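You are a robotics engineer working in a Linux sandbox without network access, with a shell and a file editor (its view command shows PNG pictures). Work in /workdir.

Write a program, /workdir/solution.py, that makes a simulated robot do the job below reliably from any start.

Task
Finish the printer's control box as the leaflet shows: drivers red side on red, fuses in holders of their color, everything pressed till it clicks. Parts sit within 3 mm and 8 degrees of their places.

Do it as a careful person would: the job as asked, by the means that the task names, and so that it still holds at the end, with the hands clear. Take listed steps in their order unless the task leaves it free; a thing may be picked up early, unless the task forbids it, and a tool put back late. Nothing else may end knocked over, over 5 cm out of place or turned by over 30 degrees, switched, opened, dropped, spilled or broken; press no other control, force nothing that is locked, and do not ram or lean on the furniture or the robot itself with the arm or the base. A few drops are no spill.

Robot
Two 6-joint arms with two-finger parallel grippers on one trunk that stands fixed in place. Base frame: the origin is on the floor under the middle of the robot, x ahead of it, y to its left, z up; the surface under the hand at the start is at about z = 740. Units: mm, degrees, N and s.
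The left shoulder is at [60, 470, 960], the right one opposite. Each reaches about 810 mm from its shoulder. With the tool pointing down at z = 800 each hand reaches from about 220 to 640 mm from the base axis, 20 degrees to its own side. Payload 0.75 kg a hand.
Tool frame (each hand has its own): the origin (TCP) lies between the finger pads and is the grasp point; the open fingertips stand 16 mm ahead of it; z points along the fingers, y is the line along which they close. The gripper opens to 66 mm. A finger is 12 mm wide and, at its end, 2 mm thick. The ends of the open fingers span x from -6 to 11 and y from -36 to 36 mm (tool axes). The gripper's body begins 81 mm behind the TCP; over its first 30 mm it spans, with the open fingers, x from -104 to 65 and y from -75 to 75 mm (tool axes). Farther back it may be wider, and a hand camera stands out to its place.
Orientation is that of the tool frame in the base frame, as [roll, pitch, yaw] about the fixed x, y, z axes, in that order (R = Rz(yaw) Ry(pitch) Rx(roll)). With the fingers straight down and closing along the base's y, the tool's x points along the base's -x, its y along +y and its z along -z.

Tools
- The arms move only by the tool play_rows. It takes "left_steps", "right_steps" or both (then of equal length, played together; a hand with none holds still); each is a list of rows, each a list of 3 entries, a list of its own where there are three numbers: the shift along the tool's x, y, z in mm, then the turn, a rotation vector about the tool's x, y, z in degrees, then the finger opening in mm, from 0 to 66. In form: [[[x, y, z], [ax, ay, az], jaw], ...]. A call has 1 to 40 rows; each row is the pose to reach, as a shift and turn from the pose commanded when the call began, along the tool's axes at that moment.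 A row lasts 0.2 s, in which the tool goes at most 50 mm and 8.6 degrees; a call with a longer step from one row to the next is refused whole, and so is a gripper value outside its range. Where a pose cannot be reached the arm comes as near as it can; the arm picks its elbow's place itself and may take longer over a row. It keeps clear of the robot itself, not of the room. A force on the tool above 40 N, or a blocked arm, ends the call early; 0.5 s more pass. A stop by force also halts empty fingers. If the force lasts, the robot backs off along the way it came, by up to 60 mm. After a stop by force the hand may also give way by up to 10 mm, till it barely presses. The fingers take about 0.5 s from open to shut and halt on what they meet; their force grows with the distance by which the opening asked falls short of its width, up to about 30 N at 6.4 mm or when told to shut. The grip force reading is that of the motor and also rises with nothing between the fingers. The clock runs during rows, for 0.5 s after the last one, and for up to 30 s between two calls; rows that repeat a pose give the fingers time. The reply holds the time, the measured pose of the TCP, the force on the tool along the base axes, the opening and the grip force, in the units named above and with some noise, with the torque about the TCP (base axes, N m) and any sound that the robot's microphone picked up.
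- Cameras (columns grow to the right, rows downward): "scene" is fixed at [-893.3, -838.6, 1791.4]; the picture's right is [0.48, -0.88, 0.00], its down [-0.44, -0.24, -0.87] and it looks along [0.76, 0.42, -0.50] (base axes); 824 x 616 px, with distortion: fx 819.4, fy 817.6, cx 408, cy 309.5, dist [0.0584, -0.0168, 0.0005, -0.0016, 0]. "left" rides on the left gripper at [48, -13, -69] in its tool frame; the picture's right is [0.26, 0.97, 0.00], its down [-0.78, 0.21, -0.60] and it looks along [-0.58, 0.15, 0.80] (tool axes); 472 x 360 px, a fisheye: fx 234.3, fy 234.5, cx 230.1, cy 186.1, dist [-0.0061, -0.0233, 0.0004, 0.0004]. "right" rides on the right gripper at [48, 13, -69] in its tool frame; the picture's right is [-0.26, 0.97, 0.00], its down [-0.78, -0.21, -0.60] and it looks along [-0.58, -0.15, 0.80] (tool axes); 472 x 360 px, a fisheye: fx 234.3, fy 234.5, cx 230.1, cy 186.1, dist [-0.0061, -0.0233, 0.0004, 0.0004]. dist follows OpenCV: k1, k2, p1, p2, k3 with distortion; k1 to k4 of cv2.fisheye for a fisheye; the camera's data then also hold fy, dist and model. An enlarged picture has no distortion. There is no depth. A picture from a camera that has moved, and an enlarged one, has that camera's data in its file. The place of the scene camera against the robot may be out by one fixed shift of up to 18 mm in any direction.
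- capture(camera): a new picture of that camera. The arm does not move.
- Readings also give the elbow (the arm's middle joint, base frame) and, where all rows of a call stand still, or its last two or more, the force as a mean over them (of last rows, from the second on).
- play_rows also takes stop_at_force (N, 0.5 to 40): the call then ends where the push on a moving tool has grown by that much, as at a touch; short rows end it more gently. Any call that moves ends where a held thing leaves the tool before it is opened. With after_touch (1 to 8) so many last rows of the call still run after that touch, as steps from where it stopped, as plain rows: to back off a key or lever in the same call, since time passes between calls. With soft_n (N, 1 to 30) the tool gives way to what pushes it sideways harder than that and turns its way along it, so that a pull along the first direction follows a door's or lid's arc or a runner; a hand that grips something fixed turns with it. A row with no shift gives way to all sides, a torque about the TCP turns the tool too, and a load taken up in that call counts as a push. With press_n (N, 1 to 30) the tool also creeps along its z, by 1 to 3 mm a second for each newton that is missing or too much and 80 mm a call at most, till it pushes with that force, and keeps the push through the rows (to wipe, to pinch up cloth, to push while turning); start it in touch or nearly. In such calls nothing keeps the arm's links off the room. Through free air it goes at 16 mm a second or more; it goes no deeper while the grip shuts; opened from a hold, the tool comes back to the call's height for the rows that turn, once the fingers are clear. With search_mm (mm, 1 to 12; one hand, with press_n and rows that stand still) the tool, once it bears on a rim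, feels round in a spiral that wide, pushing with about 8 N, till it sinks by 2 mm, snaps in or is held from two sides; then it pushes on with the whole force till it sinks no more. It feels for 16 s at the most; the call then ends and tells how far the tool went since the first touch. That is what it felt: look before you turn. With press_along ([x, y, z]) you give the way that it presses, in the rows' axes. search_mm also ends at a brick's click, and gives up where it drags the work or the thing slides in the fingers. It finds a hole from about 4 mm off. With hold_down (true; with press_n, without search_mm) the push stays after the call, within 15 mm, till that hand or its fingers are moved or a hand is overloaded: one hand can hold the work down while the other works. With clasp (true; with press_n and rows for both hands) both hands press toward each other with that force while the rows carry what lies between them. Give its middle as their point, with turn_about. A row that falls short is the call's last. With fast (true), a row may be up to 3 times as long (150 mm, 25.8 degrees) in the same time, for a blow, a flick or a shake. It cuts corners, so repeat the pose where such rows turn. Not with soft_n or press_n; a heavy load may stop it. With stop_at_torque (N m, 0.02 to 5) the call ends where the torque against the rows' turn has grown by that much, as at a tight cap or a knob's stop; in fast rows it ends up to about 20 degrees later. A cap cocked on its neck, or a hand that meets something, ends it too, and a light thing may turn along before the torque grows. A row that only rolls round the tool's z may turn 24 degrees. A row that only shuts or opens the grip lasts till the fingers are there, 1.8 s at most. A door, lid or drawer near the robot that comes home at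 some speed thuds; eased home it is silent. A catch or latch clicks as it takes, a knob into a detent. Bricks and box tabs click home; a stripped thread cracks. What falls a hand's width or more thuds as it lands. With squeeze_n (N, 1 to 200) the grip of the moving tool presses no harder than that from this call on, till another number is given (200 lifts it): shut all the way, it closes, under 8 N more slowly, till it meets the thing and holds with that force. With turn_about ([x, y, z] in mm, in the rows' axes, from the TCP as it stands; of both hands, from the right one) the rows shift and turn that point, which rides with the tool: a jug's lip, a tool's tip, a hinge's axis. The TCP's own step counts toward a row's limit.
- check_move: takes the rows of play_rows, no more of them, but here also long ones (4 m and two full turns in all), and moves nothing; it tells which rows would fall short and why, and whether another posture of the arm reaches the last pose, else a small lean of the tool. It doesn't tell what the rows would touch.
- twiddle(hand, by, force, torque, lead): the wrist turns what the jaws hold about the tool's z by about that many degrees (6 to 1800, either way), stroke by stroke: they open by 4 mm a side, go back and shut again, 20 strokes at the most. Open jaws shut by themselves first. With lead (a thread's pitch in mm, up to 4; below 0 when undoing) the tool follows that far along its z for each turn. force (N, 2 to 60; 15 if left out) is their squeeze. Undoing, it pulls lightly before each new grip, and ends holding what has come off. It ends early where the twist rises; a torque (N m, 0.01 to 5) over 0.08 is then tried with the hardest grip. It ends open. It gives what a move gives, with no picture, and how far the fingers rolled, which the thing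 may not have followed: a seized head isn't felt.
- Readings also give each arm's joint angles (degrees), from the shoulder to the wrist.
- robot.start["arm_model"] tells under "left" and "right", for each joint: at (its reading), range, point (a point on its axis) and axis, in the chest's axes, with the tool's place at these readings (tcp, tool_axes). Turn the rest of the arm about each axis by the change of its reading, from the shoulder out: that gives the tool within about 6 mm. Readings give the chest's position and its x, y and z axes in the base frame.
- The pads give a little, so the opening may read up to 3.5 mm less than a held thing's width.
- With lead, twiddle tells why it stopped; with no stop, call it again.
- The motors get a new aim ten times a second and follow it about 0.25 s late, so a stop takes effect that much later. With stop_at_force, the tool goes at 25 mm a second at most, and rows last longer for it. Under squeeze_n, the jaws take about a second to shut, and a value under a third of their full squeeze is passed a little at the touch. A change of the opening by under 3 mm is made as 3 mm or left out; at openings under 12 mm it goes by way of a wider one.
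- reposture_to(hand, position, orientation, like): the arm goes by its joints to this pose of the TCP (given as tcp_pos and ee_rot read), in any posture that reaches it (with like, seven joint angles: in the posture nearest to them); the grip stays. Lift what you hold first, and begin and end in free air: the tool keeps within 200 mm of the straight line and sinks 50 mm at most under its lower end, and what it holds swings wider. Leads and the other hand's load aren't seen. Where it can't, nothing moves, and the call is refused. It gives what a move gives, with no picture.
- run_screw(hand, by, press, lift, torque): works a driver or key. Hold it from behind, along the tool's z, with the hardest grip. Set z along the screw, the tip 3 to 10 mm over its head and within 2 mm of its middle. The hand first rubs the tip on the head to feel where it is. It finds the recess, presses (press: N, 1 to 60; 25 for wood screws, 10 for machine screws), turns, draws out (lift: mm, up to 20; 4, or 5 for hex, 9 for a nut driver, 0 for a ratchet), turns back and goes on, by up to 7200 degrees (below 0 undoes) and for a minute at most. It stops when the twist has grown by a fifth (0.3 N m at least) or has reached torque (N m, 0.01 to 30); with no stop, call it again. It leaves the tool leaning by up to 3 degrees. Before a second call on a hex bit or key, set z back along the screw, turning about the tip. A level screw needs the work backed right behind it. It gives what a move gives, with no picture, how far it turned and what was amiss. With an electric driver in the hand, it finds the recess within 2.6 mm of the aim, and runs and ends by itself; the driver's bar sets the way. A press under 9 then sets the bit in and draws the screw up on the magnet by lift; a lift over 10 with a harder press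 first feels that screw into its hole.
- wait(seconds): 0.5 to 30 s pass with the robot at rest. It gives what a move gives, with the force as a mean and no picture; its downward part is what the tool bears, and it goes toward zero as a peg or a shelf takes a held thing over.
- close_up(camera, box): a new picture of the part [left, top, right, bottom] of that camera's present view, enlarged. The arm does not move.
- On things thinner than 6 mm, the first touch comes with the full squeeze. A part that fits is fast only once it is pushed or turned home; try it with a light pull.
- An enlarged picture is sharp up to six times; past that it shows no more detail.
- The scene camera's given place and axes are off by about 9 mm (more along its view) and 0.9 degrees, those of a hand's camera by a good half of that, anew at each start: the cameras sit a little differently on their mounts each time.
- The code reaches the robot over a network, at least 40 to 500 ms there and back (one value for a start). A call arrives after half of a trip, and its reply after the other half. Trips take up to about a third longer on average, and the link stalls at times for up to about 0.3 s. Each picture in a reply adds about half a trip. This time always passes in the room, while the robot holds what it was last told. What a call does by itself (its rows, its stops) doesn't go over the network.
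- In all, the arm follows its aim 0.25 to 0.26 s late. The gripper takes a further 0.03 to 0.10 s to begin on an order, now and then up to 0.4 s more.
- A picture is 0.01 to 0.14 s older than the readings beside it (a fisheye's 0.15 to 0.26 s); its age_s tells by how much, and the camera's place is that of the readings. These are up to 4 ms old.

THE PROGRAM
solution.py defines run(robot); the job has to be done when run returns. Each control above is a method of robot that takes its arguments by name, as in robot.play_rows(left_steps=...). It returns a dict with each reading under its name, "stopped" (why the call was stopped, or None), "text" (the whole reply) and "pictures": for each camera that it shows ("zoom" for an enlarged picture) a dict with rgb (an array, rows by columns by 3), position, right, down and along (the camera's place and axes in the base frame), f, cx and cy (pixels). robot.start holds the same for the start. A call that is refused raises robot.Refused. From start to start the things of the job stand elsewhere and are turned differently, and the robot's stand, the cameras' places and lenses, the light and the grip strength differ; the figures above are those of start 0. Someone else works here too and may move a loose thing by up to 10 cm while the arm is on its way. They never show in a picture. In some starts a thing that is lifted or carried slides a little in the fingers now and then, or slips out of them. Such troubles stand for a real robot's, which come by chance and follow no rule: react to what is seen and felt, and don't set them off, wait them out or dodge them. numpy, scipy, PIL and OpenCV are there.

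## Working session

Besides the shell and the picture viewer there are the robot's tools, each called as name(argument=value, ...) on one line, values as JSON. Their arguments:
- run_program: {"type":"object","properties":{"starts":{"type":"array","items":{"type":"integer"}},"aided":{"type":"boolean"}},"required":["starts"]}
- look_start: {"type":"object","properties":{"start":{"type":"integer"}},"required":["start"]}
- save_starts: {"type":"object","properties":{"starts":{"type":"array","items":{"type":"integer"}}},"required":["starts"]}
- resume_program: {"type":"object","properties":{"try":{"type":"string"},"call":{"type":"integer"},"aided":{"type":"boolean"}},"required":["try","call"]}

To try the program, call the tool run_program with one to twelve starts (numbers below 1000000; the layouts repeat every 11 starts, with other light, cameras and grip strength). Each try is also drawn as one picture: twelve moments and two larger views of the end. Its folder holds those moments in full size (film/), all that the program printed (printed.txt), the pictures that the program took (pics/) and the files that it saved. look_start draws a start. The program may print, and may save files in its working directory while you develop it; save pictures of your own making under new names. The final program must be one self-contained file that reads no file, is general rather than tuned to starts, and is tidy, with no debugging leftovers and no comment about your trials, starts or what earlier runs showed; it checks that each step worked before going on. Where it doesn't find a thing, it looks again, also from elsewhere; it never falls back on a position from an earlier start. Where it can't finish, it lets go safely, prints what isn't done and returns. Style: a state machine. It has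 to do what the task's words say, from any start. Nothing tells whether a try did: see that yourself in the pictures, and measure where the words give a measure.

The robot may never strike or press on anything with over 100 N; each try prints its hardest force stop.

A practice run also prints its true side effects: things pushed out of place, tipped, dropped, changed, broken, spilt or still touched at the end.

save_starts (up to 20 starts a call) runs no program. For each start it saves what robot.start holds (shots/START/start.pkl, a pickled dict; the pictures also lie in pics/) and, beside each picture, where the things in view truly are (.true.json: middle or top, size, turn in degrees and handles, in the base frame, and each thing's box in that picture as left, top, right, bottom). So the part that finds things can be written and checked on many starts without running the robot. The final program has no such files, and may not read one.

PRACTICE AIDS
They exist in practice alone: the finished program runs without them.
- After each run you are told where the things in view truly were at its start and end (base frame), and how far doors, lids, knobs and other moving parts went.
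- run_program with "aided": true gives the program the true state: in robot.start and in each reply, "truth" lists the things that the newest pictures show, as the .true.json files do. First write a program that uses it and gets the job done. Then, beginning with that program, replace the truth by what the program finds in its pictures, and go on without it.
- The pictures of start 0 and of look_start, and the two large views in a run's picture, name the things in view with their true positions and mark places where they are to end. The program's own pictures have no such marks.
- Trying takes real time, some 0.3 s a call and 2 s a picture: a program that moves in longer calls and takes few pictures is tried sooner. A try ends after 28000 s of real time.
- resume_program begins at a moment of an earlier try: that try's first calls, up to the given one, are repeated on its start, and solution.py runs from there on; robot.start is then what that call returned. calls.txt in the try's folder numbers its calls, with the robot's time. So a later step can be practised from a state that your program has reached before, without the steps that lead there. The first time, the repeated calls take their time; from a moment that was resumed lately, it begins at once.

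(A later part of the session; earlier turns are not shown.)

View /tmp/m.png

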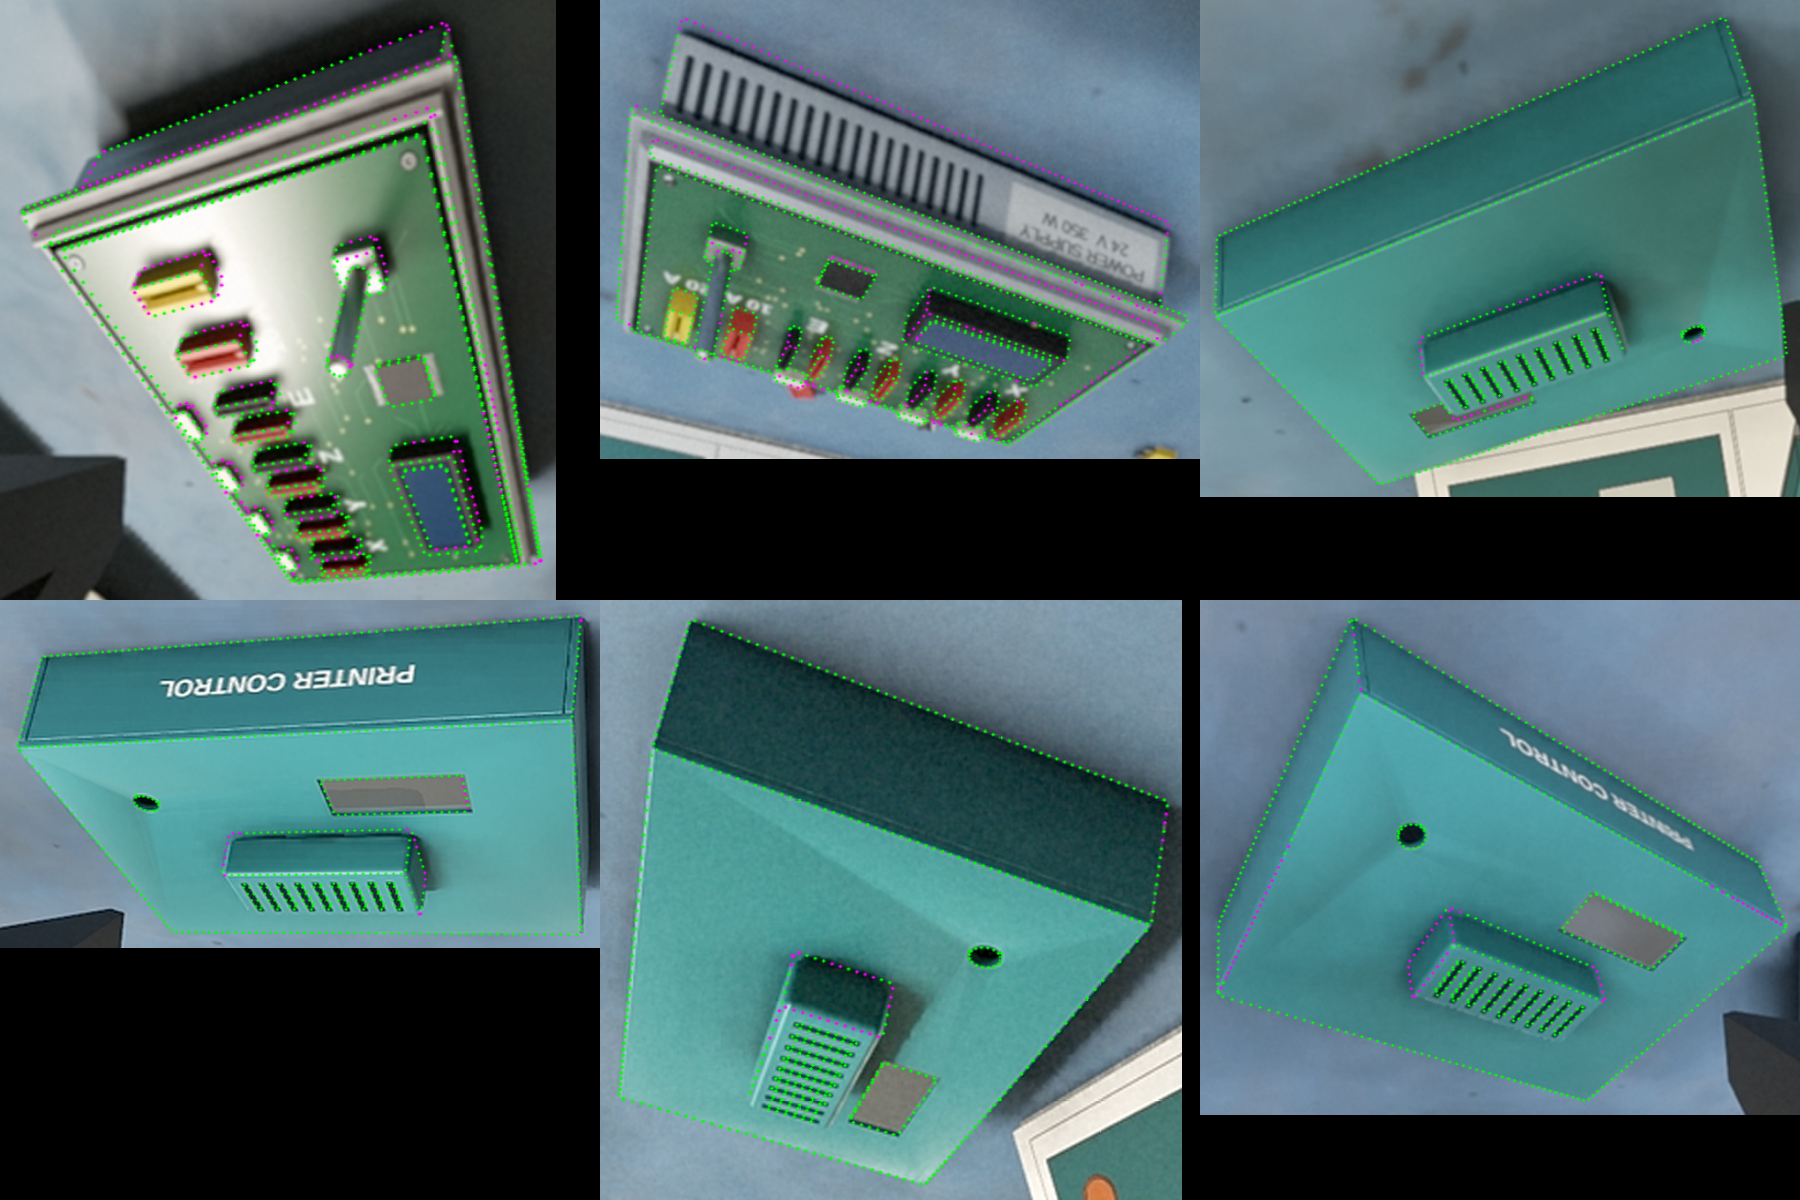

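```bash
cd /workdir && cat build.sh && wc -l src/*.py && cat src/a_geometry.py src/b_shapes.py
```

```text
#!/bin/bash
# concatenates src into dev/prog.py (importable); with "final" also into solution.py
cd /workdir; cat src/[a-z]_*.py > dev/prog.py
[ "$1" = final ] && cp dev/prog.py solution.py
exit 0
   80 src/a_geometry.py
  181 src/b_shapes.py
  209 src/c_vision.py
  249 src/d_arm.py
  719 total
"""Finishes the printer's control box: stepper drivers, fuses, cover and knob.

The arms reach straight down only near their shoulders, and the small parts lie on their sides.
So the box is slid to where one arm (the fitter) reaches all of it, and the other arm (the helper)
picks each part up and hands it over upright. Every fine move is measured with the hand cameras,
by fitting a solid model to the picture. Lengths are in mm, angles in degrees, forces in N.
"""
import functools
import itertools
from dataclasses import dataclass

import cv2
import numpy as np
from scipy.optimize import least_squares
from scipy.spatial.distance import cdist
from scipy.spatial.transform import Rotation

# ---------------------------------------------------------------------------------------------
# Poses, as 4 x 4 matrices
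# ---------------------------------------------------------------------------------------------


def shift(x=0.0, y=0.0, z=0.0):
    pose = np.eye(4)
    pose[:3, 3] = x, y, z
    return pose


def turn(x=0.0, y=0.0, z=0.0):
    """The pose turned by this rotation vector."""
    pose = np.eye(4)
    pose[:3, :3] = cv2.Rodrigues(np.radians(np.array([x, y, z], float)))[0]
    return pose


def inverse(pose):
    back = np.eye(4)
    back[:3, :3] = pose[:3, :3].T
    back[:3, 3] = -pose[:3, 3] @ pose[:3, :3]
    return back


def carry(pose, points):
    return np.asarray(points, float) @ pose[:3, :3].T + pose[:3, 3]


def placed(pose, position):
    """The same orientation at another position."""
    moved = pose.copy()
    moved[:3, 3] = position
    return moved


def gap(start, end):
    """Shift and rotation vector from one pose to another, in the axes of the first."""
    step = inverse(start) @ end
    return np.r_[step[:3, 3], Rotation.from_matrix(step[:3, :3]).as_rotvec(degrees=True)]


def nudge(step):
    return shift(*step[:3]) @ turn(*step[3:])


def heading(vector):
    return np.degrees(np.arctan2(vector[1], vector[0]))


def wrap(angle):
    return (angle + 180) % 360 - 180


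def length(vector):
    return np.linalg.norm(vector, axis=-1)


def pointing(yaw, tilt=0.0):
    """Hand orientation: fingers down, camera side away from `yaw`, tips leaning toward it."""
    return turn(z=yaw) @ turn(y=180 - tilt)


# ---------------------------------------------------------------------------------------------
# Solid models
# ---------------------------------------------------------------------------------------------

TABLE = 740.0

# Each paint as (log brightness, red - green, yellow - blue), and how far each of these strays.
PAINTS = {
    "red": ((-0.5, 1.15, 0.68), (0.45, 0.28, 0.16)),
    "yellow": ((0.05, 0.2, 0.92), (0.4, 0.09, 0.17)),
    "gold": ((-0.45, 0.27, 0.52), (0.45, 0.18, 0.25)),
    "orange": ((0.0, 0.64, 0.78), (0.3, 0.13, 0.13)),
    "green": ((-0.72, -0.6, 0.12), (0.33, 0.23, 0.09)),
    "teal": ((-0.25, -0.63, -0.36), (0.4, 0.11, 0.09)),
    "navy": ((-0.75, -0.29, -0.55), (0.25, 0.1, 0.18)),
    "white": ((0.35, 0.02, 0.05), (0.35, 0.06, 0.09)),
    "grey": ((-0.1, -0.01, 0.01), (0.55, 0.07, 0.1)),
    "black": ((-1.35, 0.0, 0.01), (0.42, 0.1, 0.12)),
    "table": ((-0.15, -0.19, -0.25), (0.45, 0.07, 0.1)),
    "any": ((-0.1, 0.0, 0.0), (0.62, 0.6, 0.6)),
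    "hidden": ((0.0, 0.0, 0.0), (9.0, 9.0, 9.0)),
}
PAINT = {name: index for index, name in enumerate(PAINTS)}
TONE, STRAY = (np.array([paint[i] for paint in PAINTS.values()], np.float32) for i in (0, 1))


def contrast_signs():
    """For each pair of paints, which way each colour channel surely steps between them."""
    level = np.exp(TONE[:, :1])
    mean = level * np.c_[np.ones(len(TONE)), TONE[:, 1:]]
    stray = np.hypot(mean * STRAY[:, :1], level * STRAY * [0, 1, 1])
    step = mean[:, None] - mean[None]
    return np.sign(step) * (np.abs(step) > np.hypot(stray[:, None], stray[None]))


CONTRAST = contrast_signs()


class Shape:
    """A body made of convex solids, each given as (lower and upper ring of corners, paint)."""

    def __init__(self, solids):
        normals, offsets, first, paints, edges, beside, smooth = [], [], [], [], [], [], []
        for (low, high), paint in solids:
            count, base = len(low), len(normals)
            after = (np.arange(count) + 1) % count
            caps = [np.cross(ring, ring[after]).sum(0) for ring in (low, high)]
            normal = np.r_[np.cross(high[after] - low, high - low[after]), caps]
            centre = np.r_[(low + high + low[after] + high[after]) / 4, [low.mean(0), high.mean(0)]]
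            outward = np.sign((normal * (centre - centre[-2:].mean(0))).sum(1))
            normal *= (outward / length(normal))[:, None]
            first.append(base)
            normals += list(normal)
            offsets += list((normal * centre).sum(1))
            paints += [PAINT[paint]] * (count + 2)
            for i in range(count):
                edges += [(low[i], low[after[i]]), (high[i], high[after[i]]), (low[i], high[i])]
                beside += [(base + i, base + j) for j in (count, count + 1, (i - 1) % count)]
                smooth += [False, False, count > 8]
        self.normal, self.offset, self.first, self.paint = map(np.array, (normals, offsets, first, paints))
        self.edges, self.beside, self.smooth = map(np.array, (edges, beside, smooth))
        self.solid = np.repeat(np.arange(len(first)), np.diff(first + [len(normals)]))
        self.corners = self.edges[:, 0]
        self.middle = (self.corners.min(0) + self.corners.max(0)) / 2
        self.radius = length(self.corners - self.middle).max()
        along = [np.linspace(a, b, 2 + int(length(b - a) / self.radius * 5)) for a, b in self.edges]
        points = np.concatenate(along)
        self.points = points[np.unique((points / self.radius * 12).round(), axis=0, return_index=True)[1]]

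    def cast(self, pose, eye, rays):
        """For unit rays from the eye: how far each goes till it meets the shape, and which face."""
        eye, rays = carry(inverse(pose), eye), rays @ pose[:3, :3]
        depth, face = np.full(len(rays), np.inf), np.zeros(len(rays), int)
        near = np.flatnonzero(length(np.cross(rays, self.middle - eye)) < self.radius)
        for batch in np.array_split(near, 1 + len(near) // 2000) if len(near) else ():
            slope = (rays[batch] @ self.normal.T).astype(np.float32)
            slope[slope == 0] = 1e-9
            reach = (self.offset - self.normal @ eye).astype(np.float32) / slope
            enter = np.where(slope < 0, reach, -np.inf)
            inside = np.maximum.reduceat(enter, self.first, 1)
            outside = np.minimum.reduceat(np.where(slope > 0, reach, np.inf), self.first, 1)
            inside[(inside > outside) | (inside < 0)] = np.inf
            depth[batch] = inside.min(1)
            face[batch] = np.where(self.solid == inside.argmin(1)[:, None], enter, -np.inf).argmax(1)
        return depth, face


def cast(scene, eye, rays, ground="table"):
    """Distance to, and paint of, what each ray meets first in a list of (shape, pose)."""
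    depth, paint = np.full(len(rays), np.inf), np.full(len(rays), PAINT[ground])
    for shape, pose in scene:
        reach, face = shape.cast(pose, eye, rays)
        nearer = reach < depth
        depth[nearer], paint[nearer] = reach[nearer], shape.paint[face[nearer]]
    return depth, paint


def block(x, y, width, depth, heights, paint):
    ring = np.array([(-1, -1), (1, -1), (1, 1), (-1, 1)]) * (width / 2, depth / 2) + (x, y)
    return np.array([np.c_[ring, [z] * 4] for z in heights], float), paint


def drum(x, y, radii, heights, paint, sides=24):
    angle = np.arange(sides) * 2 * np.pi / sides
    rings = [np.c_[x + r * np.cos(angle), y + r * np.sin(angle), [z] * sides] for r, z in zip(radii, heights)]
    return np.array(rings), paint


def fingers(opening, pad=0.0, paint="black"):
    """Both fingers in the hand's frame, whose origin lies between their very ends."""
    def ring(side, x, y, z):
        x, y = (x[0] - pad, x[1] + pad), side * (opening / 2 + np.array([y[0] - pad, y[1] + pad]))
        return [(x[0], y[0], z), (x[1], y[0], z), (x[1], y[1], z), (x[0], y[1], z)]

    solids = []
    for side in (1, -1):
        tip = [ring(side, (-19.6, 12.8), (4.0, 19.4), -40), ring(side, (-5, 5), (-0.1, 1.6), pad)]
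        root = [ring(side, (-40, 22), (3, 32), -76), ring(side, (-21, 14), (3, 21), -38)]
        solids += [(np.array(tip, float), paint), (np.array(root, float), "hidden")]
    return Shape(solids)


# The box, its origin on the table under its middle. Each part's own origin lies where it seats.
DRIVER_SEATS = [(x, 22, 55.24) for x in (-63, -35, -7, 21)]
FUSE_SEATS = {"red": (47, 22, 55.73), "yellow": (69, 22, 55.73)}
COVER_SEAT = (0, 0, 41)
SHAFT, SHAFT_TOP = (60, -31), 88
BOARD_TOP = 47

# What stands on the board, as the arguments of block().
FITTINGS = [
    *((x + side, y, 4.15, 22.3, (BOARD_TOP, z), paint)
      for x, y, z in DRIVER_SEATS for side, paint in ((-6.35, "red"), (6.35, "black"))),
    *((x, 49.3, 12.3, 5.7, (BOARD_TOP, 51.5), "white") for x, _, _ in DRIVER_SEATS),
    *((x, y, 8.8, 22.76, (BOARD_TOP, z), paint) for paint, (x, y, z) in FUSE_SEATS.items()),
    (-33, -31, 53.6, 23.6, (BOARD_TOP, 56.6), "black"),
    (20, -32, 16, 16, (BOARD_TOP, 48.5), "black"),
    (*SHAFT, 11, 11, (BOARD_TOP, 54), "grey"),
]
BOX = Shape([
    block(0, 0, 172, 112, (3, 38), "any"),
    block(0, 0, 186, 126, (38, 41), "grey"),
    block(0, 0, 172.4, 113, (41, 46.9), "grey"),
    block(0, 0, 168, 108, (46, BOARD_TOP), "green"),
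    block(-33, -31, 46.4, 16.2, (56, 56.7), "navy"),
    drum(*SHAFT, (3, 3), (54, SHAFT_TOP), "grey", 12),
    *(block(*fitting) for fitting in FITTINGS),
])
COVER = Shape([
    block(0, 0, 186, 126, (0, 38), "teal"),
    block(0, 3, 69, 30, (38, 56), "teal"),
    block(-33, -31, 48, 19, (37, 38.1), "grey"),
    drum(*SHAFT, (4.5, 4.5), (37, 38.1), "black", 16),
    *(block(7 * i, 3, 2.5, 18, (55, 56.1), "black") for i in range(-4, 5)),
])
DRIVER = Shape([
    *(block(x, 0, 2.5, 20.3, z, paint)
      for x, paint in ((-6.35, "red"), (6.35, "black")) for z in ((0, 2.5), (4.1, 4.5))),
    block(0, 0, 15.2, 20.4, (2.5, 4.1), "white"),
    block(0, 0, 9, 14, (4.65, 6), "grey"),
    block(0, 0, 8, 13.9, (6, 17.05), "black"),
    *(block(x, 0, 1, 14, (6, 17.1), "grey") for x in (-4, -2, 0, 2, 4)),
    *(block(x, (i - 3.5) * 2.54, 0.6, 0.6, (-5.5, 0), "gold") for x in (-6.35, 6.35) for i in range(8)),
])
FUSES = {
    paint: Shape([
        block(0, 0, 4.9, 18.4, (0, 10.7), paint),
        block(0, 0, 5.9, 19.1, (10.7, 12.6), paint),
        *(block(0, y, 0.65, 5.4, (-6.6, 0), "grey") for y in (-4.8, 4.8)),
    ])
    for paint in FUSE_SEATS
}
KNOB = Shape([
    drum(0, 0, (12.1, 12.2), (0, 14.5), "orange"),
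    drum(0, 0, (12.2, 11.0), (14.5, 18), "orange"),
    drum(0, 0, (3.2, 3.2), (-0.1, 1), "black", 12),
])
RACK = Shape([block(0, 0, 90, 40, (0, 3), "white"), *(block(x, 0, 9, 23, (3, 12), "white") for x in (-22, 22))])
PLATFORM = Shape([block(-200, 0, 760, 1400, (790, 833), "hidden")])
```

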